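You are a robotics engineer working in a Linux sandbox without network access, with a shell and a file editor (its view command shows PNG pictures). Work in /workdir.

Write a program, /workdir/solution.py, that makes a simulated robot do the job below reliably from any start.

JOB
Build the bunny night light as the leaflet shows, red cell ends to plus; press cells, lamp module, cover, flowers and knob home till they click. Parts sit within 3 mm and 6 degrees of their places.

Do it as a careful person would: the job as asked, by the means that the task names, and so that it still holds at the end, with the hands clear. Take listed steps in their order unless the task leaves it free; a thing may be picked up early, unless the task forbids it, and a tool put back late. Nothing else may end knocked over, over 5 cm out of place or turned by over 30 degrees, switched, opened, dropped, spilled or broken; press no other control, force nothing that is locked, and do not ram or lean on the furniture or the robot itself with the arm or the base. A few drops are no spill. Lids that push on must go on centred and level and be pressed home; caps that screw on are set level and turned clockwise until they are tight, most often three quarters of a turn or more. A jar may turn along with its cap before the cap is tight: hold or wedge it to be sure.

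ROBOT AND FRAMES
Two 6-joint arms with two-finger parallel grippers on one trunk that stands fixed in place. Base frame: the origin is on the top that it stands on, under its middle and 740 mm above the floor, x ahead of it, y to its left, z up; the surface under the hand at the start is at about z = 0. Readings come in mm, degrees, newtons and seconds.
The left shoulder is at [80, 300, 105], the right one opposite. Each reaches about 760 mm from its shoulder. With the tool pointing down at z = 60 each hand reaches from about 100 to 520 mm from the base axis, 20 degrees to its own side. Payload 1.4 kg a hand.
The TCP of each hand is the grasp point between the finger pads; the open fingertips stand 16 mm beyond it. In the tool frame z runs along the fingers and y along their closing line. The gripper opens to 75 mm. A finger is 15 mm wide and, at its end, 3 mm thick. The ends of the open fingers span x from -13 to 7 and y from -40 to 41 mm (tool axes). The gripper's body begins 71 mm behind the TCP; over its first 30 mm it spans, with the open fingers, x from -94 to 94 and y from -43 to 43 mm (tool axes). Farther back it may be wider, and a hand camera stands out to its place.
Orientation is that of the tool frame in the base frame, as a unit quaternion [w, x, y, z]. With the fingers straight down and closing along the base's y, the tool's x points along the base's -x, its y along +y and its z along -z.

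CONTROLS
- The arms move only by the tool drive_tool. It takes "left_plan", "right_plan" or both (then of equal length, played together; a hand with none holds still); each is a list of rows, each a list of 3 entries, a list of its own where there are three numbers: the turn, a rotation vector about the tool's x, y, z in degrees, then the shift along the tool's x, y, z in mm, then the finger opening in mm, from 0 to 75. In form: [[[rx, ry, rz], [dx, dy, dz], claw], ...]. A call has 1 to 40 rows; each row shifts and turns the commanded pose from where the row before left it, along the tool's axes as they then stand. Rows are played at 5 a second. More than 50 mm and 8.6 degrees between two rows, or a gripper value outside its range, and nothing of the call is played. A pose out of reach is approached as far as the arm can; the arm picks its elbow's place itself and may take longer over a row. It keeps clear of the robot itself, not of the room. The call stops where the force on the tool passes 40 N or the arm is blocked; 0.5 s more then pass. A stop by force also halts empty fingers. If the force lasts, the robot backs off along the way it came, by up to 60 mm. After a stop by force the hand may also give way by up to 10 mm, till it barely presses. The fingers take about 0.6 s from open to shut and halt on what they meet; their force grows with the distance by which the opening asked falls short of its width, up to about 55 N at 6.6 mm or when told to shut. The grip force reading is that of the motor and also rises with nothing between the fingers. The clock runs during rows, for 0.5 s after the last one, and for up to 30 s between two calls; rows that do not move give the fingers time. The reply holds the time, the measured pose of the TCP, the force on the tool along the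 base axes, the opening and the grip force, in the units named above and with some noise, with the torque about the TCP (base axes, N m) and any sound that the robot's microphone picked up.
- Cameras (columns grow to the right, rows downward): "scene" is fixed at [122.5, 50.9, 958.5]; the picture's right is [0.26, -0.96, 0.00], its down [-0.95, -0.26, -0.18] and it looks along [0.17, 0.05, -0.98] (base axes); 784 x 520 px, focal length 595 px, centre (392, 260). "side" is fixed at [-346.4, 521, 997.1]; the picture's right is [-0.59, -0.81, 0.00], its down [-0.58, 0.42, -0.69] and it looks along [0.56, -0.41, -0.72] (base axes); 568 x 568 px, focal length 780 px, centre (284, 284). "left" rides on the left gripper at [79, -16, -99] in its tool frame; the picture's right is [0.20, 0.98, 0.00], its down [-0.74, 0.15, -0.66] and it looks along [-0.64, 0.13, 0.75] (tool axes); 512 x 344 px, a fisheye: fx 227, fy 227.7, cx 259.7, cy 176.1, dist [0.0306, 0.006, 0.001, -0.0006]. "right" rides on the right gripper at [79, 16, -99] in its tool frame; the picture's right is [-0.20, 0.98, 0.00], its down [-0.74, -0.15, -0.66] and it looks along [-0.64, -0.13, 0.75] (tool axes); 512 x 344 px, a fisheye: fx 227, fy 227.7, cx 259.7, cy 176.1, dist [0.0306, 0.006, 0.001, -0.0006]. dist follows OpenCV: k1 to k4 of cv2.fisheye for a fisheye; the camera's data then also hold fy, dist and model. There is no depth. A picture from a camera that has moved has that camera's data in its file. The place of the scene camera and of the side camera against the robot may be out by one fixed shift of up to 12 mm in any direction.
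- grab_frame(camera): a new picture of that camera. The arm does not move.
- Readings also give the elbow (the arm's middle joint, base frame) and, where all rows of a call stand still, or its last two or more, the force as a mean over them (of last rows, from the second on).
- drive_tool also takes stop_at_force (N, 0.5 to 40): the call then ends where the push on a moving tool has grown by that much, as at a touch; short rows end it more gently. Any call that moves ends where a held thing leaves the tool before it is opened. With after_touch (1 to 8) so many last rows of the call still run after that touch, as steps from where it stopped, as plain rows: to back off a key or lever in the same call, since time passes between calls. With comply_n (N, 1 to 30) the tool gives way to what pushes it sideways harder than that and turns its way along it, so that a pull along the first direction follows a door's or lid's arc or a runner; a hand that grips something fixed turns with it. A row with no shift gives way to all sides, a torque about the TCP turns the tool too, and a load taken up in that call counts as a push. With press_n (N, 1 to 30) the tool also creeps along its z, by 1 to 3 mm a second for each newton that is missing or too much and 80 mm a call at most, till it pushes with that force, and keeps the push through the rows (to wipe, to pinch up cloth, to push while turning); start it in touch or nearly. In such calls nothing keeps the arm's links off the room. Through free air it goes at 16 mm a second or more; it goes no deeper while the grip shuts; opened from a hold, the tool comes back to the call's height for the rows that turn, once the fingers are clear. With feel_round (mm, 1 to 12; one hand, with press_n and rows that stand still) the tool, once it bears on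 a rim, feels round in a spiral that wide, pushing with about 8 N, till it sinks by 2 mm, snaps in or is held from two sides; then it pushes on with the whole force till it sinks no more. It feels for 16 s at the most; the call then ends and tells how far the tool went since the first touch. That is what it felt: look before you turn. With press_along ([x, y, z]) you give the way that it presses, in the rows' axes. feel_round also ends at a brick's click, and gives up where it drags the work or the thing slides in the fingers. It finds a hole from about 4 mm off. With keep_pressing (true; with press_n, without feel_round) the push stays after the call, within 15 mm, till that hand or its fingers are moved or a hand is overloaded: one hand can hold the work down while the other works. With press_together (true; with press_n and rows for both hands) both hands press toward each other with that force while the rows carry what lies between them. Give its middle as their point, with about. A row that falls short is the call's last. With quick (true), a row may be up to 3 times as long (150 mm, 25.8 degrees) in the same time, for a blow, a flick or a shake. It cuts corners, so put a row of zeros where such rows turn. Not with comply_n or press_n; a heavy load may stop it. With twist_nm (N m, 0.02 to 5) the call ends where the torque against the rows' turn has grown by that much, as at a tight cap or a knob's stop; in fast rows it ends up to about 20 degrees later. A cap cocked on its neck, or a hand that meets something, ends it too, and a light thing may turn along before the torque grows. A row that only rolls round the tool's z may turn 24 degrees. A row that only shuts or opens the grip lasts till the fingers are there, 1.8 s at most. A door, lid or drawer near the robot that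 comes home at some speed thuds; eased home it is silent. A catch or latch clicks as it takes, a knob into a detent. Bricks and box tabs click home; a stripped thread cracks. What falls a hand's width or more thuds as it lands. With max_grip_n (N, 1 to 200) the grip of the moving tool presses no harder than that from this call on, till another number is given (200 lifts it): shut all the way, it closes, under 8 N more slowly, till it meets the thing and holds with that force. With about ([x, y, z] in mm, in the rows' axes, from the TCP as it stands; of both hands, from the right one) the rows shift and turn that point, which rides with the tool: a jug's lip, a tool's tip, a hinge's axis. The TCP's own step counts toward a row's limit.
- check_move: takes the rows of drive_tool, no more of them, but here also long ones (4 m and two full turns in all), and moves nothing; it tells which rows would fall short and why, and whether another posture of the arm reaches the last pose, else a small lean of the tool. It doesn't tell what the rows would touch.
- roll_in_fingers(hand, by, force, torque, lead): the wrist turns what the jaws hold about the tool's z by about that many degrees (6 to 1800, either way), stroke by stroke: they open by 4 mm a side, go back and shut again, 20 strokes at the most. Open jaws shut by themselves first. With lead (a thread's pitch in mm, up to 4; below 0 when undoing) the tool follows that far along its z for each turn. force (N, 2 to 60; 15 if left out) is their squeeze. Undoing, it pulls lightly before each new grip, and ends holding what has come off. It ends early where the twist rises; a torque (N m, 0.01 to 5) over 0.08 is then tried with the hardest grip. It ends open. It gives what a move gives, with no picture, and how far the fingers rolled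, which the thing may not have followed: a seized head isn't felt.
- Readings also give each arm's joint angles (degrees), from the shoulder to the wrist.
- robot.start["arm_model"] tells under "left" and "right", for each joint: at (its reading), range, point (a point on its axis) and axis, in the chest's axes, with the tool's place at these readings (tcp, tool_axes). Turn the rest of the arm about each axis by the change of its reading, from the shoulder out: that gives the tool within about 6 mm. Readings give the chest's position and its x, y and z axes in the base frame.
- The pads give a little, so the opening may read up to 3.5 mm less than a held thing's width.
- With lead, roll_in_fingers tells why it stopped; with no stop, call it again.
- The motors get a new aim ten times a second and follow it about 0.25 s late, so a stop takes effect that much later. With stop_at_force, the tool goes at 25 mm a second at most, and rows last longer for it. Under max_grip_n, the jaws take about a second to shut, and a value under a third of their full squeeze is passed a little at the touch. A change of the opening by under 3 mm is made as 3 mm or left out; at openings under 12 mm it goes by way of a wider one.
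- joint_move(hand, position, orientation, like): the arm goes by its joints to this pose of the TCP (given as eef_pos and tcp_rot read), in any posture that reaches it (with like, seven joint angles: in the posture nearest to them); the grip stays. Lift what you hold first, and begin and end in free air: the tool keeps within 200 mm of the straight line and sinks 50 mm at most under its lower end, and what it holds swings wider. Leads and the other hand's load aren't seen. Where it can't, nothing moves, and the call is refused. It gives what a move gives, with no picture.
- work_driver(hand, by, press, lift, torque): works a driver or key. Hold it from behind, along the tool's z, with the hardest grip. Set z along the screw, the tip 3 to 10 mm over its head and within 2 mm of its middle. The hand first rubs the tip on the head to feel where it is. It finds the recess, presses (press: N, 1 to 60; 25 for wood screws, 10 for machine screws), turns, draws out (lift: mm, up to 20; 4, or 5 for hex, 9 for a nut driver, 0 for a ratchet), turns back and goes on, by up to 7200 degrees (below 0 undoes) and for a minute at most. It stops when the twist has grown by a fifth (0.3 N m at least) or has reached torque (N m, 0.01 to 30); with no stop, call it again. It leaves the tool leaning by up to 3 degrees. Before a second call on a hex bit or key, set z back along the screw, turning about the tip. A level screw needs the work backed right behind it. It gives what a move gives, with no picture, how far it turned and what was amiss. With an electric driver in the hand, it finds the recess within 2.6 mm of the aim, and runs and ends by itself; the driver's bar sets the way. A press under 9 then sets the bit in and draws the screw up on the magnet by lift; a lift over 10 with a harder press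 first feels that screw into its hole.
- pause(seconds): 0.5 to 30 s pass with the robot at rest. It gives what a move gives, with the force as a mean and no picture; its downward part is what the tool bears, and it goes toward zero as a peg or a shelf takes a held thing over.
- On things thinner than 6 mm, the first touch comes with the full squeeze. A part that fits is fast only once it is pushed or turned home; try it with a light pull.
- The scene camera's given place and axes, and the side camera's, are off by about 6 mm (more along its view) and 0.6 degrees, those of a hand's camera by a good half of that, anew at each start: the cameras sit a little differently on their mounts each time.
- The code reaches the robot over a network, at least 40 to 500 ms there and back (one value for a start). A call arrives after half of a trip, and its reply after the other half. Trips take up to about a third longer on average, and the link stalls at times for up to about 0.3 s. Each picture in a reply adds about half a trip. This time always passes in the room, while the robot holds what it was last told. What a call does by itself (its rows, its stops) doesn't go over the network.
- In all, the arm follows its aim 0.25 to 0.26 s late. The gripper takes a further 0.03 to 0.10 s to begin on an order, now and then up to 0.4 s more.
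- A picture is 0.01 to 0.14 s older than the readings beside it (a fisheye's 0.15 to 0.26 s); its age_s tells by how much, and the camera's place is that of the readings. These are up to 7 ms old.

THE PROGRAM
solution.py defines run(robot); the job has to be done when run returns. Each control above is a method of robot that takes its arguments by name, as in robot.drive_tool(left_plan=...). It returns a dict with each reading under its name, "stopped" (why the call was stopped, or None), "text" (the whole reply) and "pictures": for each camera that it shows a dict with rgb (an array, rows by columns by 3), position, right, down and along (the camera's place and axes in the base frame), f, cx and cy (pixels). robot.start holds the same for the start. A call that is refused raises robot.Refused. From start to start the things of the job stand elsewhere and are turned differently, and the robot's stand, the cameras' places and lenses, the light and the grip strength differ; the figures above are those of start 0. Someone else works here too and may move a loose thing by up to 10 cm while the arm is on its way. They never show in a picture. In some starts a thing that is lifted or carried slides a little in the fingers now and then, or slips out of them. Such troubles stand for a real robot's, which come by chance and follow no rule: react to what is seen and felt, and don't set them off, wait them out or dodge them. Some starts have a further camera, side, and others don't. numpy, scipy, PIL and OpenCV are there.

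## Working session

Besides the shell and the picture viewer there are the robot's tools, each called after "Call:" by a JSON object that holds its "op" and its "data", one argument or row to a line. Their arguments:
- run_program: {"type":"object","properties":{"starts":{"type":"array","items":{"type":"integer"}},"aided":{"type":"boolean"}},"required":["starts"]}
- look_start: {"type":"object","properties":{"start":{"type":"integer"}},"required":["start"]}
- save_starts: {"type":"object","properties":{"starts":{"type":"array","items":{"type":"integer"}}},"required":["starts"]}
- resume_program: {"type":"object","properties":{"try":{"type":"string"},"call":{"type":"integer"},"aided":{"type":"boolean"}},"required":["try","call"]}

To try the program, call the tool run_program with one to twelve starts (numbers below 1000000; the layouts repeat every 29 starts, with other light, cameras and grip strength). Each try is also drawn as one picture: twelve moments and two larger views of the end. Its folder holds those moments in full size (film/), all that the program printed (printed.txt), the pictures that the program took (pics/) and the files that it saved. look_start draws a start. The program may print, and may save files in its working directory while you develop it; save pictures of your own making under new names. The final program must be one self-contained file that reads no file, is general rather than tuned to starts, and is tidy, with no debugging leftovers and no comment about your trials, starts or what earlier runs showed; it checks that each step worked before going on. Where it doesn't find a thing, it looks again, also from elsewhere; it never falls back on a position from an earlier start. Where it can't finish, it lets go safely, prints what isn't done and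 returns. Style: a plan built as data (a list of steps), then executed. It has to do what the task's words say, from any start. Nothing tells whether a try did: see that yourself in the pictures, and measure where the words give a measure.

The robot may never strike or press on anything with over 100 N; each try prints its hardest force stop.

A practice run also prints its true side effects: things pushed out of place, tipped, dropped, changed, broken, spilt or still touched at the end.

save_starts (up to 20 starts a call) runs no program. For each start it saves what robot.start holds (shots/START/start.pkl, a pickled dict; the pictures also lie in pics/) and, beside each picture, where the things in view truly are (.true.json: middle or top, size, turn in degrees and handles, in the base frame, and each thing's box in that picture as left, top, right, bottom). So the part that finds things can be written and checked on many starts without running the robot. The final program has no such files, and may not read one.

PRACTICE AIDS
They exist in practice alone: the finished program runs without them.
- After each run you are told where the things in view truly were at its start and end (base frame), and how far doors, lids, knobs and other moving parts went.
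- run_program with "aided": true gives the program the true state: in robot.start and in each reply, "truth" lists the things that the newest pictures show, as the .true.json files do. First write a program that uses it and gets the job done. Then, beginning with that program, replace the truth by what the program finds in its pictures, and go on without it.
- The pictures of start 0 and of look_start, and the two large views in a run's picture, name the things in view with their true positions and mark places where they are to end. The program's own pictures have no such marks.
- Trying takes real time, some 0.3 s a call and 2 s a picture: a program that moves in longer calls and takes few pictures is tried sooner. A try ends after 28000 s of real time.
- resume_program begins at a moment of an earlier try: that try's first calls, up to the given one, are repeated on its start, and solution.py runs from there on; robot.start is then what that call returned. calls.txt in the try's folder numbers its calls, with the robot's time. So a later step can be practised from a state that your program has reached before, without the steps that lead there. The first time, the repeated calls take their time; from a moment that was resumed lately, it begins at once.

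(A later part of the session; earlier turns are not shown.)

```bash
cd /workdir && wc -l src/* && cat src/h_skills.py
```

```text
   214 src/a_geom.py
   186 src/b_models.py
   284 src/c_vision.py
    82 src/d_chain.py
   211 src/e_arm.py
   388 src/f_bench.py
   185 src/g_ways.py
   465 src/h_skills.py
    36 src/i_plan.py
  2051 total


# ----------------------------------------------------------------------------
# Skills.
# ----------------------------------------------------------------------------

# All that is on the table, the easiest to find first.
KIT = (TRAY, MAT, LEAFLET, BASE, COVER, CELL, CELL, LAMP, FLOWER, FLOWER, FLOWER, DIFFUSER, KNOB, BUNNY)
OUTWARD = {"left": 1, "right": -1}
LOOKOUTS = ((230, 60), (350, 60), (350, 230), (220, 200), (330, 380), (200, 400))
PRESSES = (14, 22, 30)  # N
UTMOST = 37  # N, on a part that sticks in its seat
TOUCH = 2.5  # N
SEATED = 2.0  # a part that is seen farther than this from its place is fitted anew


class Search:
    """Where to try next for a seat: at its likeliest place, given those at which the load has come down in vain."""
    PLACES = np.mgrid[-4:4.1:0.2, -4:4.1:0.2].reshape(2, -1).T

    def __init__(self, play):
        self.play, self.odds, self.bias = play, self.near((0, 0), max(1.3, 2 * play)), np.zeros(2)
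        self.rounds = 4  # those that are left before the load has to be taken anew

    def near(self, place, reach):
        return np.exp(-0.5 * ((self.PLACES - place) ** 2).sum(1) / reach ** 2)

    @property
    def aim(self):
        return self.PLACES[self.odds.argmax()] - self.bias

    def missed(self, place):
        self.bias = np.clip(self.bias + 0.35 * (place - self.aim - self.bias), -2.5, 2.5)
        self.odds = self.odds * (1 - 0.75 * self.near(place, self.play))


class Builder(Bench):
    def __init__(self, robot):
        super().__init__(robot)
        self.loose, self.random = [Thing(kind) for kind in KIT], np.random.default_rng(0)
        self.base, self.busy = self.loose[KIT.index(BASE)], self.arms["right"]
        self.search = None  # for the seat of the present load
        self.setbacks = (Setback, robot.Refused, np.linalg.LinAlgError, QhullError)

    def route(self, arm, goal):
        """Postures that lead to the goal over everything on the way."""
        way = np.linspace(arm.q, goal, int(np.abs(goal - arm.q).max() / 7) + 2)
        poses = arm.pose_at(way)
        points = apply(poses, arm.outer())
        room = Relief(self.standing).above(points, 40).min(-1)
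        if self.missing():
            room = np.minimum(room, points[..., 2].min(-1) - 85)
        height = (poses[:, 2, 3] + arm.berth - room).max()
        lifts = height - poses[:, 2, 3]
        return [arm.posture(shift(z=lift) @ T, q) if lift > 1 else q for q, T, lift in zip(way, poses, lifts)] + [goal]

    def travel(self, arm, T):
        arm.settle(T, 3, 3, self.route(arm, arm.posture(T)))

    def raised(self, arm, T):
        """T, or as far above it as the hand and its load have to be to touch nothing."""
        room = Relief(self.standing).above(apply(T, arm.outer()), 25).min()
        return shift(z=max(arm.berth - room, 0)) @ T

    def beside(self, arm, T, distance):
        """A free pose to the side of T, from which the hand's camera sees what is under T."""
        sides = [pose(s * unit(T[:3, 1] * (1, 1, 0))) @ T for s in (-distance, distance)]
        return self.raised(arm, min(sides, key=lambda T: abs(norm(T[:2, 3] - arm.chain.points[0, :2]) - 280)))

    def park(self, arm):
        """Swing an arm out of the way; with a load it stays over the table."""
        s = OUTWARD[arm.side]
        goal = arm.posture(shift(180, 500 * s, 190) @ turn(z=60 * s) @ turn(y=-20) @ DOWN)
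        if arm.load:
            goal = self.route(arm, np.r_[goal[0] / 5, arm.q[1:]])[-2]
        if np.abs(goal - arm.q).max() > 8:
            arm.play(self.route(arm, goal) + [goal])

    def employ(self, arm):
        for other in self.arms.values():
            if other is not arm:
                self.park(other)
        self.busy = arm

    def views(self):
        """Pictures of the table from ever more places."""
        for arm in self.arms.values():
            self.park(arm)
        for camera in self.cameras:
            yield self.overview(camera)
        for arm in [self.busy] if self.busy.load else self.arms.values():
            self.employ(arm)
            for x, y in LOOKOUTS:
                T = shift(x, y * OUTWARD[arm.side], 150) @ turn(y=-10) @ DOWN
                self.travel(arm, self.raised(arm, T))
                yield self.look(arm)

    def lose(self, thing):
        """The thing no longer stands where it stood."""
        self.standing.remove(thing)
        thing.astray = bool(thing.kind.pinches)

    def missing(self):
        return [thing for thing in self.loose if thing not in self.standing and thing is not self.busy.load]

    def survey(self, wanted):
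        """Find what isn't known to stand anywhere, and look further till the wanted kinds are there."""
        for view in self.views():
            doubted = [thing for thing in self.standing if not (thing.sighted or thing.hidden)]
            for thing in self.missing():
                if thing.astray:
                    self.find(thing, view)
            for thing in doubted:
                if not any(cover.covers(thing.T[:3, 3], 40) for cover in self.all(COVER) if thing is self.base):
                    self.lose(thing)
            for thing in self.missing():
                if doubted or not thing.astray:
                    self.find(thing, view)
            if all(self.all(kind) for kind in wanted):
                return
        raise Setback("the %s is nowhere to be seen" % next(kind.name for kind in wanted if not self.all(kind)))

    def watch(self, arm, thing):
        """Look, and make sure that the thing is still about where it was."""
        before, here, view = thing.T, arm.T, self.look(arm)
        if thing.hidden:
            return
        self.reconsider(thing, view)
        unseen = not thing.sighted
        if unseen:  # it may only be lost in the hand's shadow
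            self.travel(arm, self.beside(arm, shift(z=25) @ here, 90))
            view = self.look(arm)
            self.reconsider(thing, view)
        if not thing.sighted:
            self.lose(thing)
            self.find(thing, view)
        if thing not in self.standing or thing.off(before) > 20:
            raise Setback("the %s is not where it was" % thing.name)
        if unseen:
            self.travel(arm, here)

    def approach(self, arm, thing, T):
        """Go to T, and look at the thing from there."""
        self.travel(arm, T)
        self.watch(arm, thing)

    def inspect(self, thing):
        """Look at a thing from somewhere above it."""
        x, y = np.clip(thing.T[:2, 3] + self.random.uniform(-40, 40, 2), (210, -420), (380, 420))
        arm = self.arms["left" if y > 0 else "right"]
        self.employ(arm)
        self.approach(arm, thing, self.raised(arm, shift(x, y, 130) @ turn(y=-10) @ DOWN))

    def withdraw(self, arm, height):
        """Go up by this much or as far as the arm can, square to the fingers' closing line."""
        with contextlib.suppress(Stopped):
            arm.play(arm.line(pose(height * upward(arm.T)) @ arm.T, 8))

    def pick(self, part, way):
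        """Pick the part up; tells whether that was done, rather than left for a new plan after a closer look."""
        arm, planned = way.arm, part.T

        def at(up):
            return pose(up * upward(part.T @ way.hold)) @ part.T @ way.hold

        self.employ(arm)
        arm.opening, over, lag = way.opening, part.top - at(0)[2, 3] + 26, 0.0
        self.approach(arm, part, at(over))
        for up in (over, over, over, 0, 0, 0):
            if norm(gap(planned, part.T)[3:]) > 25 or (part.astray and not Planner(self, part).allows(way)):
                self.withdraw(arm, 10 + max(at(over)[2, 3] - arm.T[2, 3], 0))
                return False
            if not up:
                arm.settle(at(-lag), 0, free=False)
                self.look(arm)
                miss = gap(at(0), arm.T)
                if norm(miss[:2]) < 2 and abs(miss[2]) < 1.5:
                    break
                lag = np.clip(lag + 0.7 * miss[2], -3, 3)
            elif norm(gap(at(up), arm.T)[:3] * (1, 1, 0.5)) > 3:
                arm.settle(at(up), 2)
                self.watch(arm, part)
        arm.fingers(0, max_grip_n=part.kind.squeeze)
        self.lose(part)
        if abs(arm.width - way.pinch.width) > 3 + way.pinch.width / 15:
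            raise Setback("the fingers did not close on the %s" % part.name)
        arm.load, arm.grip, self.search = part, inv(arm.T) @ part.T, Search(part.kind.play)
        arm.grip[1, 3] -= apply(arm.grip @ way.hold, PADS)[1]
        self.withdraw(arm, 16)
        return True

    def let_go(self, arm, part, T):
        """Open the fingers and take them up and away from the part, which should stay at T."""
        arm.load = None
        self.stand(part, righted(part, T), FLAT)
        arm.fingers(min(75.0, max(arm.width + 9, 1.25 * arm.width)))
        if tilt_of(T) > 5:
            arm.play(arm.line(arm.T @ shift(z=-35), 8))
        self.withdraw(arm, part.top - arm.T[2, 3] + 26)

    def rest_on(self, arm, T):
        """Bear lightly on what holds the tool at T; gives how far above T the tool stays."""
        arm.play(list(arm.pushing(T, -TOUCH * UP) + arm.SHAKE), 10)
        return arm.T[2, 3] - T[2, 3]

    def press(self, arm, T, height, along=-UP, limits=PRESSES):
        """Press ever harder toward T, from this far above it, till the load clicks home."""
        clicks = arm.clicks
        for force, limit in zip((TOUCH, *limits), limits):
            forces = np.linspace(force, limit, 9 if force == TOUCH else 4)[1:]
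            way = [arm.pushing(shift(z=height * max(0, 1 - f / limits[0])) @ T, f * along) for f in forces]
            try:
                arm.play(arm.trembling(way) + way[-1:] * 2, 10)
            except Stopped:
                break
            if arm.clicks > clicks:
                break

    def hold_higher(self, arm, rise):
        """Leave the load standing in its seat for a moment, and take it again this much higher up."""
        before = arm.T
        arm.fingers(arm.width + 6)
        with contextlib.suppress(Stopped):
            arm.settle(shift(z=rise) @ before, 0.6, 2)
        arm.fingers(0)
        arm.grip = pose(apply(inv(arm.T), before[:3, 3]) * (1, 0, 1)) @ arm.grip

    def sink(self, arm, T, height):
        """Let the load down lightly toward T, from this far above it, till it is in or stops; gives where it got to."""
        aim = height
        while True:
            before, height = height, aim + self.rest_on(arm, shift(z=aim) @ T)
            if height < arm.load.kind.sunk or height > before - 1.5:
                return height
            aim = max(height - 2, 0)

    def edge_in(self, arm, T):
        """Dip the low edge of the tilted load into its seat, slide it up to the far wall, and right it there.

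        Gives the pose, near T, that the seat has led the tool over."""
        kind = arm.load.kind
        top = shift(z=kind.entry) @ T
        foot = (top @ arm.grip)[:3, 3]

        def leaning(way, tilt, ahead, up):
            return pose(foot + ahead * way + up * UP, rot(np.cross(UP, way) * tilt)) @ pose(-foot) @ top

        ways = [rot((0, 0, angle))[0] for angle in range(0, 360, 45)]
        tilted = np.array([leaning(way, kind.dip, 0, 0) for way in ways])
        way = ways[Relief(self.standing).strain(arm, tilted, 5, 4 * self.random.random(len(ways))).argmin()]
        # tilt, mm ahead, mm up, N ahead, N down
        stages = np.array([(kind.dip, -2.5, 5, 0, 0), (kind.dip, -2.5, 0, 0, 1),
                           (kind.dip, 2, -2, 1.5, 2), (0, 2, -5, 1.5, 2)])
        arm.settle(leaning(way, *stages[0, :3]), 0.8, 2)
        for first, last, rows in zip(stages, stages[1:], (6, 10, 12)):
            arm.play(arm.trembling([arm.pushing(leaning(way, *stage[:3]), stage[3] * way - stage[4] * UP)
                                    for stage in np.linspace(first, last, rows)]), 10)
        return pose(gap(T, arm.T)[:3] * (1, 1, 0) - 1.7 * way) @ T

    def feel_in(self, arm, T):
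        """Try the load at some places about T; tells whether it went in."""
        kind, search = arm.load.kind, self.search
        height, caught = kind.entry, False  # caught: it has stopped part of the way in, and is rocked to all sides
        for count in itertools.count(1):
            place = shift(*rot((0, 0, 137.5 * count))[0] * count ** 0.5 if caught else search.aim) @ T
            if kind.dip and not caught:
                place = self.edge_in(arm, place)
                height = gap(T, arm.T)[2]
            else:
                above = shift(z=height + (2 if caught else 3)) @ place
                arm.settle(above, 0.6, 2, arm.trembling(arm.line(above, 3)), free=not caught)
            height = self.sink(arm, place, height)
            if not caught and height > kind.entry - 3:
                search.missed(gap(T, arm.T)[:2])
            caught = height < kind.entry - 3
            if height < kind.sunk or (count >= 8 and height < kind.entry - 7):
                return True
            if count >= (15 if caught else 5):
                return False
            height = height if caught else max(height, kind.entry)

    def over_seat(self, arm, seat, up):
        """The tool's pose with the load this far above its seat on the base."""
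        return shift(z=up) @ self.base.T @ seat @ inv(arm.grip)

    def work_in(self, arm, seat, height):
        """Press anew on a cell that has not clicked: with room under the fingertips, then on each of its ends."""
        clicks, fingertips = arm.clicks, apply(inv(arm.grip), (0, 0, 16))[2]
        if fingertips < 1.5:
            self.hold_higher(arm, 4 - fingertips)
            self.press(arm, self.over_seat(arm, seat, 0), max(height, 0))
            height = self.rest_on(arm, self.over_seat(arm, seat, 0))
        for end in (1, -1):
            if arm.clicks == clicks and height < 4.5:
                tipped = self.over_seat(arm, seat @ shift(z=7) @ turn(y=8 * end) @ shift(z=-7), 0)
                self.press(arm, tipped, max(height, 0), -UP - 0.2 * end * self.base.T[:3, 0])
                self.rest_on(arm, tipped)

    def push_home(self, arm, seat, clicks):
        """Take the load, which has found its way in, down its seat; tells whether it got home.

        `clicks` is how many had been heard before it met the seat."""
        kind, at = arm.load.kind, functools.partial(self.over_seat, arm, seat)
        x, y, height = gap(at(0), arm.T)[:3]
        aside = shift(x / 2, y / 2)
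        if kind.clicks and arm.clicks == clicks:
            self.press(arm, aside @ at(0), height)
        height = self.rest_on(arm, aside @ at(0))
        if kind is CELL and arm.clicks == clicks:
            self.work_in(arm, seat, height)
        if kind.loose and abs(height) < 3:
            arm.settle(at(height + 2), 0.5)
            arm.settle(at(height - 2.5), 0, free=False)
        return arm.clicks > clicks if kind.clicks else height > -3

    def back_out(self, arm, seat):
        """Lift the load out of its seat; tells whether it came free. If the base comes along, both go down again."""
        down, base = arm.T, self.base
        arm.play(arm.trembling([arm.q] + arm.line(self.over_seat(arm, seat, arm.load.kind.clear + 6), 4)), 10)
        view, T = self.look(arm), base.T
        if not base.sighted:
            self.tryout(view, base, arm.T @ arm.grip @ inv(seat), HANGING)
        hangs, base.T = base.sighted and (base.T @ seat)[2, 3] > seat[2, 3] + 8, T
        if hangs:
            arm.play(arm.trembling(arm.line(down, 2)), 10)
        return not hangs

    def insert(self, arm, seat):
        """Bring the load home in its seat on the base."""
        kind, planned, at = arm.load.kind, arm.grip, functools.partial(self.over_seat, arm, seat)
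        if kind is COVER:  # from above its place, it hides the base
            self.approach(arm, self.base, self.beside(arm, at(kind.clear + 8), 100))
        self.approach(arm, self.base, at(kind.clear + 8))
        if norm(gap(planned, arm.grip)[3:]) > 10:
            raise Setback("the %s has turned in the fingers" % kind.name)
        while True:
            for _ in range(3):
                if norm(gap(at(kind.clear), arm.T)[:3] * (1, 1, 0.5)) > 1:
                    arm.settle(at(kind.clear), 0.7)
                    self.watch(arm, self.base)
            clicks, self.search.rounds = arm.clicks, self.search.rounds - 1
            if self.feel_in(arm, at(0)) and self.push_home(arm, seat, clicks):
                return
            if not self.back_out(arm, seat):
                self.press(arm, at(0), 0, limits=(*PRESSES, UTMOST))
                self.rest_on(arm, at(0))
                if arm.clicks > clicks:
                    return
                self.let_go(arm, arm.load, self.base.T @ seat)
                raise Jammed("the %s sticks in its seat without a click" % kind.name)
            if self.search.rounds <= 0:
                raise Setback("the %s would not go home" % kind.name)

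    def set_down(self, arm, spot):
        """Stand the load on a free spot."""
        def at(up):
            return shift(z=up) @ spot @ inv(arm.grip)

        if spot is None:
            raise Setback("there is no room to set the %s down" % arm.load.name)
        self.travel(arm, at(20))
        self.look(arm)
        arm.settle(at(4), 2)
        self.rest_on(arm, at(0))
        self.let_go(arm, arm.load, spot)

    def fetch(self, step, whim):
        """Have a part for this step in a hand that can seat it; gives the turn with which it will go in."""
        for _ in range(8):
            arm = self.busy
            wanted = [BASE] if arm.load else [BASE, step.kind]
            if any(thing.kind in wanted for thing in self.missing()):
                self.survey(wanted)
            goal = self.base.T @ step.seat
            if arm.load:
                planner = Planner(self, arm.load, whim)
                way = planner.onward(arm, goal)
                spot = planner.lay_by(arm) if self.search.rounds <= 0 or way.effort == np.inf else None
                if spot is None and way.effort < np.inf:
                    return way.spin
                self.set_down(arm, spot)
                continue
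            parts = [part for part in self.all(step.kind) if part.astray] or self.all(step.kind)
            way, part = min(((Planner(self, part, whim).best(part.T, goal), part) for part in parts),
                            key=lambda choice: choice[0].effort)
            direct = way.effort + 60 * (fallen(part.T) and not part.kind.pegged)
            effort, spot, first_leg = Planner(self, part, whim).detour(goal) if direct > 55 else (np.inf, None, None)
            if effort + 15 < direct:
                if self.pick(part, first_leg):
                    self.search.rounds = 0
                    self.set_down(first_leg.arm, spot @ first_leg.spin)
            elif direct < np.inf:
                if self.pick(part, way):
                    return way.spin
            else:
                self.inspect(part)
                self.survey(wanted)
                break
        raise Setback("neither arm can bring the %s to its place" % step.kind.name)

    def check_seated(self, arm, part, seat):
        """Make sure by looking that a part which has been let go sits in its place."""
        self.look(arm)
        if not part.sighted or part.off(self.base.T @ seat) > SEATED:
            self.watch(arm, part)
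        if part.off(self.base.T @ seat) > SEATED:
            raise Setback("the %s does not sit in its place" % part.name)

    def fit_part(self, step, whim):
        """One attempt at a step; once its part is home, that part belongs to the base."""
        if step.kind is COVER and not self.busy.load:  # it sweeps a wide path, into which something may have been moved
            self.survey([BASE, COVER])
        seat = step.seat @ self.fetch(step, whim)
        arm, part, clicks = self.busy, self.busy.load, self.busy.clicks
        try:
            self.insert(arm, seat)
        except Setback:
            if not step.kind.clicks or arm.clicks == clicks:
                raise
        self.let_go(arm, part, self.base.T @ seat)
        if not step.kind.clicks:
            self.check_seated(arm, part, seat)
        self.standing.remove(part)
        self.loose.remove(part)
        self.base.add(part.solids, seat)
        self.base.parts.append((part, seat))
        self.base.deck += DECK * (step.kind is COVER)

    def recover(self):
        """Get the working hand into free air."""
        arm = self.busy
        if arm.load:
            self.search.rounds -= 1
        else:
            arm.fingers(min(75.0, max(arm.width + 9, arm.opening)))
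        self.withdraw(arm, 25)

    def perform(self, step):
        """Carry out one step of the plan; tells whether it was done."""
        for attempt in range(ATTEMPTS):
            try:
                if attempt:
                    self.recover()
                self.fit_part(step, 4.0 * min(attempt, 3))
                return True
            except self.setbacks as setback:
                print("%s: %s" % (step.name, setback))
            except Jammed as jam:
                print("%s: %s" % (step.name, jam))
                break
        return False

    def finish(self):
        """Put down what is still held, and take the hands out of the way."""
        arm = self.busy
        for _ in range(4):
            try:
                if arm.load:
                    self.recover()
                    self.set_down(arm, Planner(self, arm.load, 10).lay_by(arm))
                for other in self.arms.values():
                    self.park(other)
                return
            except self.setbacks as setback:
                print("clearing up: %s" % setback)
```

```bash
cd /workdir && cat src/f_bench.py && cat dev/hook4.py
```

```text
# ----------------------------------------------------------------------------
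# Finding things: their look from above is swept over the picture of the table.
# ----------------------------------------------------------------------------

AREA = np.array([[-60.0, -560.0], [720.0, 560.0]])  # the corners of the part of the table that matters


class Thing(Body):
    def __init__(self, kind):
        super().__init__(None, np.eye(4))
        self.kind, self.name, self.solids = kind, kind.name, []
        self.add(kind.solids, np.eye(4))
        self.deck = {MAT: BOARD, TRAY: BOARD, BASE: PLATE}.get(kind, 0.0)  # the height at which others can stand on it
        self.parts = []  # (thing, pose in this one's frame) of what has been fitted to it
        self.astray = False  # it has left the place where it was first seen

    def add(self, solids, T):
        """Make these solids, at the pose T in its own frame, a part of the thing."""
        self.solids = self.solids + [(apply(T, points), colour) for points, colour in solids]
        self.shape = Shape(self.solids, self.kind.plain)
        self.outer = self.shape.points[ConvexHull(self.shape.points).vertices]
        self.middle = (self.outer.min(0) + self.outer.max(0)) / 2
        self.radius = np.linalg.norm(self.outer - self.middle, axis=1).max()

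    @property
    def sighted(self):
        return self.edges >= 12 and self.seen > self.kind.enough

    @property
    def hidden(self):
        return self.edges < max(15, self.radius)

    @property
    def may_lie(self):
        return self.astray or self.kind is BUNNY

    @property
    def top(self):
        return apply(self.T, self.outer)[:, 2].max()

    def rests(self):
        """The poses in which it may be on level ground, about the origin."""
        yield np.eye(4)
        for tilt, roll in self.kind.lying:
            T = turn(x=tilt) @ turn(z=roll)
            yield shift(*-apply(T, self.middle)[:2], -apply(T, self.outer)[:, 2].min()) @ T

    def off(self, T):
        """How far, on average, the thing's outer points are from where they would be at the pose T."""
        if not self.kind.period:
            T = T @ turn(z=yaw_of(inv(T) @ self.T))
        return float(np.linalg.norm(apply(T, self.outer) - apply(self.T, self.outer), axis=1).mean())

    def covers(self, places, margin=0.0):
        """Whether these places lie under the thing."""
        sides = ConvexHull(apply(self.T, self.outer)[:, :2]).equations
        return (places[..., :2] @ sides[:, :2].T + sides[:, 2]).max(-1) < margin


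def disc(cells):
    return cv2.getStructuringElement(cv2.MORPH_ELLIPSE, (2 * cells + 1,) * 2)


def grown(mask, cells):
    return cv2.dilate(mask.astype(np.uint8), disc(cells)) > 0


def grain(image):
    """How strongly an image changes at each place, and twice the direction in which it does, as a complex number."""
    slope = np.gradient(np.atleast_3d(image), axis=0) + 1j * np.gradient(np.atleast_3d(image), axis=1)
    return (slope ** 2).sum(-1)


def end_for_end(thing, T):
    return T @ pose(thing.middle) @ turn(x=180) @ pose(-thing.middle)


def wrong_way_round(view, thing):
    """Whether a thing whose ends look alike turns the other one to the camera: only its foot has a dark middle."""
    facing = thing.T[:3, 2] @ unit(view.T[:3, 3] - apply(thing.T, thing.middle))
    end = thing.T @ shift(z=2 * thing.middle[2] * (facing > 0))
    rings = [view.project(apply(end, lathe([(radius, 0)]))) for radius in (1.8, thing.kind.rim)]
    middle, rim = (np.median(sample(view.tones, pixels)[:, 0]) for pixels in rings)
    shown = abs(facing) > 0.45 and view.shows(rings[1]).all() and sample(view.screened, rings[0] / 4).max() < 0.5
    return shown and (middle < rim - 0.4 if facing > 0 else middle > rim - 0.2)


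def guesses(view, thing, rest, level, others, count):
    """The poses, each `rest` turned and shifted, that best show the thing's colours and outline among the others."""
    radius = np.linalg.norm(apply(rest, thing.outer)[:, :2], axis=1).max()
    cell = float(np.clip(radius / 13, 1.5, 4))
    n = int(radius / cell) + 6
    heights, which = thing.shape.from_above(rest, np.dstack(np.mgrid[-n:n + 1, -n:n + 1] * cell))
    grid = np.dstack(np.mgrid[60:AREA[1, 0]:cell, AREA[0, 1]:AREA[1, 1]:cell])
    tones = cv2.GaussianBlur(view.tones, (0, 0), max(0.3, 0.3 * cell * view.f[0] / view.T[2, 3]))
    explained = np.zeros(tones.shape[:2], np.uint8)
    for other in others:
        for pixel in Edges(view, other, others).pixels():
            cv2.circle(explained, pixel.round().astype(int).tolist(), 4, 1, -1)

    def at_height_of(mask):
        pixels = view.project(np.dstack([grid, np.full(grid.shape[:2], level + np.median(heights[mask]))]))
        shown = view.shows(pixels) & (sample(view.screened, pixels / 4)[..., 0] < 0.5)
        return sample(tones, pixels), shown, sample(explained, pixels, cv2.INTER_NEAREST)[..., 0] == 0

    def swept(image, kernel, yaw):
        kernel = cv2.warpAffine(np.float32(kernel), cv2.getRotationMatrix2D((n, n), yaw, 1), kernel.shape)
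        return cv2.filter2D(np.float32(image), -1, kernel, borderType=cv2.BORDER_CONSTANT)

    layers = []
    for colour in sorted({solid[3] for solid in thing.shape.solids}):
        mask = np.isin(which, [k for k, solid in enumerate(thing.shape.solids) if solid[3] == colour])
        if mask.sum() >= 6:
            seen, shown, _ = at_height_of(mask)
            around = grown(mask, 4) & ~grown(mask, 1)
            like = np.exp(-3 * unlike(seen, tone(np.array(colour, float)))) * shown
            layers.append((like, mask / mask.sum() - 0.5 * around / around.sum(), mask.sum() ** 0.25))
    seen, shown, new = at_height_of(grown(which < 0, 1) & (which >= 0))
    edges, rim = grain(seen) * shown * new, grain(cv2.GaussianBlur(np.float32(which >= 0), (0, 0), 0.8))
    edges, rim = edges / (np.abs(edges) + 0.04 ** 2), rim / np.abs(rim).sum()

    period = thing.kind.period if abs(rest[2, 2]) > 0.99 else 360
    yaws = np.linspace(0, period, int(period * np.radians(radius / cell) / 3) + 1, endpoint=False)
    scores = []
    for yaw in yaws:
        turned = rim * np.exp(2j * np.radians(yaw))
        outline = swept(edges.real, turned.real, yaw) + swept(edges.imag, turned.imag, yaw)
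        colours = sum(w * np.log(np.maximum(swept(like, kernel, yaw), 0) + 0.03) for like, kernel, w in layers)
        scores.append(np.exp(colours / sum(w for _, _, w in layers)) * (np.maximum(outline, 0) + 0.1))
    scores, found = np.array(scores), []
    for other in others:
        if thing.astray and other.deck:
            sights = view.project(np.dstack([grid, np.full(grid.shape[:2], level + apply(rest, thing.middle)[2])]))
            for part, seat in other.parts:
                if part.kind is thing.kind:
                    middle = apply(other.T @ seat, part.middle)
                    scores *= np.linalg.norm(view.on_level(sights, middle[2]) - middle, axis=-1) > 12
        elif (other.kind in BOARDS) == (thing.kind in BOARDS):
            scores *= ~other.covers(grid, 4)
    for _ in range(count):
        k, i, j = np.unravel_index(scores.argmax(), scores.shape)
        found.append((shift(*grid[i, j], level) @ turn(z=yaws[k]) @ rest, scores[k, i, j]))
        alike = np.abs(wrap(yaws - yaws[k], period or 360)) < 40
        scores[alike] *= np.linalg.norm(grid - grid[i, j], axis=-1) > 0.7 * radius
    return found


# ----------------------------------------------------------------------------
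# The bench: where everything stands, kept up to date from the pictures.
# ----------------------------------------------------------------------------

SAME = np.eye(6)
FLAT = np.array([3.0, 3.0, 0.15, 0.1, 0.1, 7.0])  # the doubt about a thing that has been spotted on level ground
VAGUE = np.array([30.0, 30.0, 0.15, 0.1, 0.1, 4.0])  # about a tall one
LYING = np.array([3.0, 3.0, 0.8, 4.0, 4.0, 8.0])  # about one that has fallen over
ASKEW = np.array([4.0, 4.0, 3.0, 8.0, 8.0, 8.0])  # about one that may lean
PERCHED = np.array([5.0, 5.0, 8.0, 11.0, 11.0, 8.0])  # about one that has come down on the night light's parts
HANGING = np.array([5.0, 5.0, 12.0, 16.0, 16.0, 4.0])  # and about the base when it hangs from a load
SLIDES = (([0.5, 0.2, 0.4, 0.3, 0.5, 0.5], 1.25),  # how a load may have moved between the pads, and how likely that is
          ([0.6, 0.2, 4.0, 0.3, 0.7, 0.7], 1.13),
          ([2.0, 0.3, 4.0, 0.5, 3.0, 1.5], 1.0),
          ([4.0, 0.5, 5.0, 2.0, 14.0, 3.0], 0.85),
          ([3.0, 1.0, 4.0, 5.0, 14.0, 12.0], 0.7))


class Bench:
    def __init__(self, robot):
        self.robot, self.belief, self.standing = robot, Belief(), []
        self.arms = {side: Arm(robot, side, self.belief) for side in ("left", "right")}
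        self.cameras = {name: Offsets(self.belief, [9, 9, 10, 0.5, 0.5, 0.5])
                        for name in ("scene", "side") if name in robot.start["pictures"]}
        for side, arm in self.arms.items():
            arm.find_fingers(robot.start["pictures"][side])

    def stand(self, thing, T, spread):
        """From now on the thing stands at T, give or take this spread."""
        thing.T = T
        self.belief.loosen(thing, spread, keep=0)
        if thing not in self.standing:
            self.standing.append(thing)

    def all(self, kind):
        return [thing for thing in self.standing if thing.kind is kind]

    def levels(self, places):
        """The height of the table, board or base at each place."""
        decks = [thing.deck * thing.covers(places) for thing in self.standing if thing.deck]
        return np.max(decks + [np.zeros(places.shape[:-1])], 0)

    def overview(self, camera):
        """Take a picture with a fixed camera, and update that camera and the things in view from it."""
        view = View(self.robot.grab_frame(camera=camera)["pictures"][camera])
        view.T = view.prior = nudge(view.T, self.cameras[camera].value)
        view.screens = [(Shape([(points, None) for points in arm.hull()]), inv(view.T)) for arm in self.arms.values()]
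        view.terms = {self.cameras[camera]: SAME}
        self.register(view)
        return view

    def look(self, arm):
        """Take a picture with the hand's camera, and update the arm, its grip and the things in view from it."""
        view = arm.view()
        if arm.load:
            self.check_grip(arm, view)
            view.screens.append((Shape([(points, None) for points, _ in arm.load.solids]), inv(arm.mount) @ arm.grip))
        self.register(view)
        return view

    def check_grip(self, arm, view):
        """See whether the load has slid or turned between the pads."""
        part, axes, outcomes = arm.load, np.kron(np.eye(2), arm.T[:3, :3]), []
        part.prior = arm.T @ arm.grip
        from_pads = lever(part.prior[:3, 3] - apply(arm.T, PADS)) @ axes
        for spread, favour in SLIDES:
            spread, part.T = from_pads @ np.diag(spread) ** 2 @ from_pads.T, part.prior
            edges = Edges(view, part, [part], view.spacing)
            if len(edges.points) >= 12:
                part.T = nudge(part.T, likeliest([edges], spread, part.T[:3, 3], 1000))
                fit(view, [part], [part], [part], spread, (2, 1.5, 1.5))
                if part.sighted:
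                    outcomes.append((part.merit * favour, part.T))
        if outcomes:
            part.T = max(outcomes, key=lambda outcome: outcome[0])[1]
            if part.off(part.prior) > 1.0:
                arm.grip = inv(arm.T) @ part.T

    def register(self, view):
        """Fit the camera and all that stands in its view to the picture, and learn from that."""
        for thing in self.standing:
            thing.prior, thing.seen, thing.edges = thing.T, 0.0, 0
            self.belief.loosen(thing, [0.1, 0.1, 0.01, 0.003, 0.003, 0.05])
        sets = [Edges(view, thing, self.standing, 2 * view.spacing)
                for thing in self.standing if thing.kind is not LEAFLET]
        sets = sorted((e for e in sets if len(e.points) >= 6), key=lambda e: -len(e.points))
        if not sets:
            return
        shown, eye = [e.body for e in sets], view.T[:3, 3]
        spread = self.belief.spread(self.belief.link([view.terms] + [{thing: SAME} for thing in shown]))
        relative = np.c_[-SAME, lever(eye - shown[0].T[:3, 3])]
        doubt = 2 * relative @ spread[:12, :12] @ relative.T + np.diag([1.5, 1.5, 1.0, 0.2, 0.2, 0.2]) ** 2
        view.T = nudge(view.T, -likeliest(sets, doubt, eye, int(np.clip(25 * np.trace(doubt[:3, :3]), 500, 5000))))
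        fit(view, self.standing, shown, [view] + shown, spread, (4, 3, 2))
        for thing in shown:
            if not thing.sighted:
                thing.T = thing.prior
        self.learn(view, [thing for thing in shown if thing.sighted])

    def learn(self, view, things):
        """Finish the fit of the camera and these things, and take it into the belief."""
        if not things:
            view.T = view.prior
            return
        link = self.belief.link([view.terms] + [{thing: SAME} for thing in things])
        information = fit(view, self.standing, things, [view] + things, self.belief.spread(link), (2, 1.5))
        change = np.concatenate([gap(x.prior, x.T) for x in [view] + things])
        for thing in things:
            thing.T = thing.prior
        self.belief.learn(link, change, information)
        for x in [view] + self.standing:
            x.prior = x.T

    def footings(self, view, thing, T):
        """The ways in which a thing that was spotted at T may stand there, as (pose, spread, favour)."""
        if thing.kind is LEAFLET:  # it leans away from the robot, behind all else, and looks nearer than it is
            fronts = [np.zeros(3)] + [other.T[:3, 3] for other in self.standing if other.kind in BOARDS]
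            return [(there, VAGUE, 1.0) for there in (T @ shift(y=y) for y in (0, 35, 70, 105))
                    if apply(inv(there), fronts)[:, 1].max() < FOOT - 80]
        if thing.kind in BOARDS:
            return [(T, FLAT, 1.0)]
        middle, ways = apply(T, thing.middle), []
        if not fallen(T):
            T = pose(middle) @ turn(z=yaw_of(T)) @ pose(-thing.middle)
        low, sight = apply(T, thing.outer)[:, 2].min() if fallen(T) else T[2, 3], middle - view.T[:3, 3]
        for level in sorted({0.0} | {other.deck for other in self.standing if other is not thing}):
            there = pose(sight / sight[2] * (level - low)) @ T
            on = self.levels(apply(there, thing.outer)) == level
            if level:
                if self.levels(apply(there, thing.middle)) == level:
                    ways.append((there, LYING if fallen(T) else FLAT, 1.0))
                if on.any() and not on.all() and not thing.deck:
                    ways.append((there if fallen(T) else self.propped(thing, there, sight), ASKEW, 0.97))
                if on.any() and level > BOARD:
                    ways.append((pose(sight / sight[2] * 10) @ there, PERCHED, 0.9))
            elif (on.any() or thing.deck) and (fallen(T) or not thing.kind.pegged):
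                ways.append((there, LYING if fallen(T) else FLAT, 1.0))
        return ways

    def propped(self, thing, T, sight):
        """How a thing that is seen along this line at T stands, with part of its sole on a board."""
        sole = np.linspace(0, thing.outer[thing.outer[:, 2] < 0.5], 12).reshape(-1, 3)
        middle, flat = apply(T, thing.middle), turn(z=yaw_of(T))
        for _ in range(3):
            ground = apply(T, sole)
            ground[:, 2] = self.levels(ground)
            if np.ptp(ground[:, 2]) > PLATE:
                break
            planes = ConvexHull(np.vstack([ground, ground - UP]), qhull_options="QJ").equations
            planes = planes[planes[:, 2] > 0.05]
            heights = -(planes[:, :2] @ middle[:2] + planes[:, 3]) / planes[:, 2]
            normal = planes[heights.argmin(), :3]
            tilt = min(np.degrees(np.arccos(min(normal[2], 1))), 18)
            middle = middle + sight / sight[2] * (heights.min() + thing.middle[2] - middle[2])
            T = pose(middle, rot(unit(np.cross(UP, normal)) * tilt)) @ flat @ pose(-thing.middle)
        return T

    def reconsider(self, thing, view):
        """Where a thing fits the picture poorly, try the other ways in which it may stand there."""
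        if thing.seen < 0.8:
            leaning = [(thing.T, ASKEW, 0.9)] if thing.astray or tilt_of(thing.T) > 1 else []
            self.choose(thing, view, self.footings(view, thing, thing.T) + leaning, 1.15 * thing.merit)
        shaded = thing.kind.plain and norm(thing.T[:3, 3] - view.T[:3, 3]) < 170
        if thing.seen < (0.5 if shaded else 0.9 if view.dist is None else 0.8) and thing.may_lie:
            starts = [way for T in self.variants(view, thing) for way in self.footings(view, thing, T)]
            self.choose(thing, view, starts, 1.1 * thing.merit)
        if thing.astray and thing.kind.rim and thing.sighted and view.dist is not None and wrong_way_round(view, thing):
            self.stand(thing, end_for_end(thing, thing.T), LYING)

    def variants(self, view, thing):
        """The few poses about the thing's place, each a rest or its own pose turned, that best fit the picture."""
        middle, scored = apply(thing.T, thing.middle), []
        others = [other for other in self.standing if other is not thing]
        shifts = np.pad(np.mgrid[-8:9, -8:9].reshape(2, -1).T, ((0, 0), (0, 4)))
        for rest, angle in itertools.product([thing.T, *thing.rests()], range(0, 360, 20)):
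            if abs(rest[2, 2]) < 0.99 or angle < max(thing.kind.period, 1):
                T = turn(z=angle) @ rest
                body = Body(thing.shape, pose(middle - apply(T, thing.middle)) @ T)
                edges = Edges(view, body, others + [body], view.spacing)
                if len(edges.points) >= 12:
                    scores = edges.scan(shifts, middle, 80, 2.2) * len(edges.points) ** 0.2
                    scored.append((scores.max(), nudge(body.T, shifts[scores.argmax()])))
        return [T for _, T in sorted(scored, key=lambda pair: -pair[0])[:8]]

    def tryout(self, view, thing, T, spread):
        """Fit the thing, which is about at T, to the picture; gives the pose that the camera has in that fit."""
        bodies = [other for other in self.standing if other is not thing] + [thing]
        joint = np.zeros((12, 12))
        joint[:6, :6] = self.belief.spread(self.belief.link([view.terms]))
        about_middle = lever(T[:3, :3] @ -thing.middle)
        joint[6:, 6:] = about_middle @ np.diag(spread) ** 2 @ about_middle.T
        thing.T, thing.prior, thing.seen, thing.edges = T, T, 0.0, 0
        edges = Edges(view, thing, bodies, view.spacing)
        if len(edges.points) >= 12:
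            thing.T = nudge(T, likeliest([edges], joint[6:, 6:], T[:3, 3], 1500))
            fit(view, bodies, [thing], [view, thing], joint, (3, 2, 1.5))
        camera, view.T = view.T, view.prior
        return camera

    def choose(self, thing, view, starts, least=0.0):
        """Stand the thing where it fits best, from one of these (pose, spread, favour), if that beats `least`."""
        before, best = (thing.T, thing.seen, thing.edges), None
        for start, spread, favour in starts:
            if thing.kind.rim and start[:3, 2] @ before[0][:3, 2] < -0.7:
                start = end_for_end(thing, start)
            camera = self.tryout(view, thing, start, spread)
            points, sight = apply(thing.T, thing.outer), thing.T[:3, 3] - view.T[:3, 3]
            afloat = (points[:, 2] - self.levels(points)).min()
            if spread is ASKEW and afloat > 1.5:
                start, spread = pose(-afloat * sight / sight[2]) @ thing.T, LYING
                camera = self.tryout(view, thing, start, spread)
            if thing.sighted and thing.seen > 0.5 and thing.merit * favour > least:
                least, best = thing.merit * favour, (start, spread, thing.T, camera)
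        thing.T, thing.seen, thing.edges = before
        if best:
            start, spread, T, view.T = best
            self.stand(thing, start, spread * (8, 8, 1, 1, 1, 2))
            thing.prior, thing.T = start, T
            if thing.kind is not LEAFLET:
                self.learn(view, [thing])
            view.T = view.prior
        return best is not None

    def find(self, thing, view):
        """Search the whole picture for the thing, and stand it where it is; tells whether it was there."""
        rests = thing.rests() if thing.may_lie else [np.eye(4)]
        others = [other for other in self.standing if other is not thing]
        level = 0 if thing.kind in BOARDS + (LEAFLET,) else BOARD / 2
        spotted = [guess for rest in rests for guess in guesses(view, thing, rest, level, others, 4)]
        spotted.sort(key=lambda guess: -guess[1])
        likely, unlikely = [], []
        for T, score in spotted[:max(5, len(spotted) // 3)]:
            if score > 0.02:
                starts = unlikely if score < 0.6 * spotted[0][1] else likely
                starts += [(T, spread, favour * score ** 0.3) for T, spread, favour in self.footings(view, thing, T)]
        found = self.choose(thing, view, likely) or self.choose(thing, view, unlikely)
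        if found and thing.may_lie:
            self.reconsider(thing, view)
        return found
# forced: the first round fails at once; in the second the click is overlooked
_fi=Builder.feel_in;_ph=Builder.push_home
def fi(b,arm,T):
    if b.search.rounds==3:
        arm.settle(shift(z=arm.load.kind.entry+4)@T,1);return False
    return _fi(b,arm,T)
Builder.feel_in=fi
Builder.push_home=lambda b,arm,seat,c:_ph(b,arm,seat,c) and not(arm.load.kind.clicks and b.search.rounds==2)
wrapm(Builder,'back_out',lambda b,r,c,*a:log('  back out',r,b.base.seen,b.base.edges))
```

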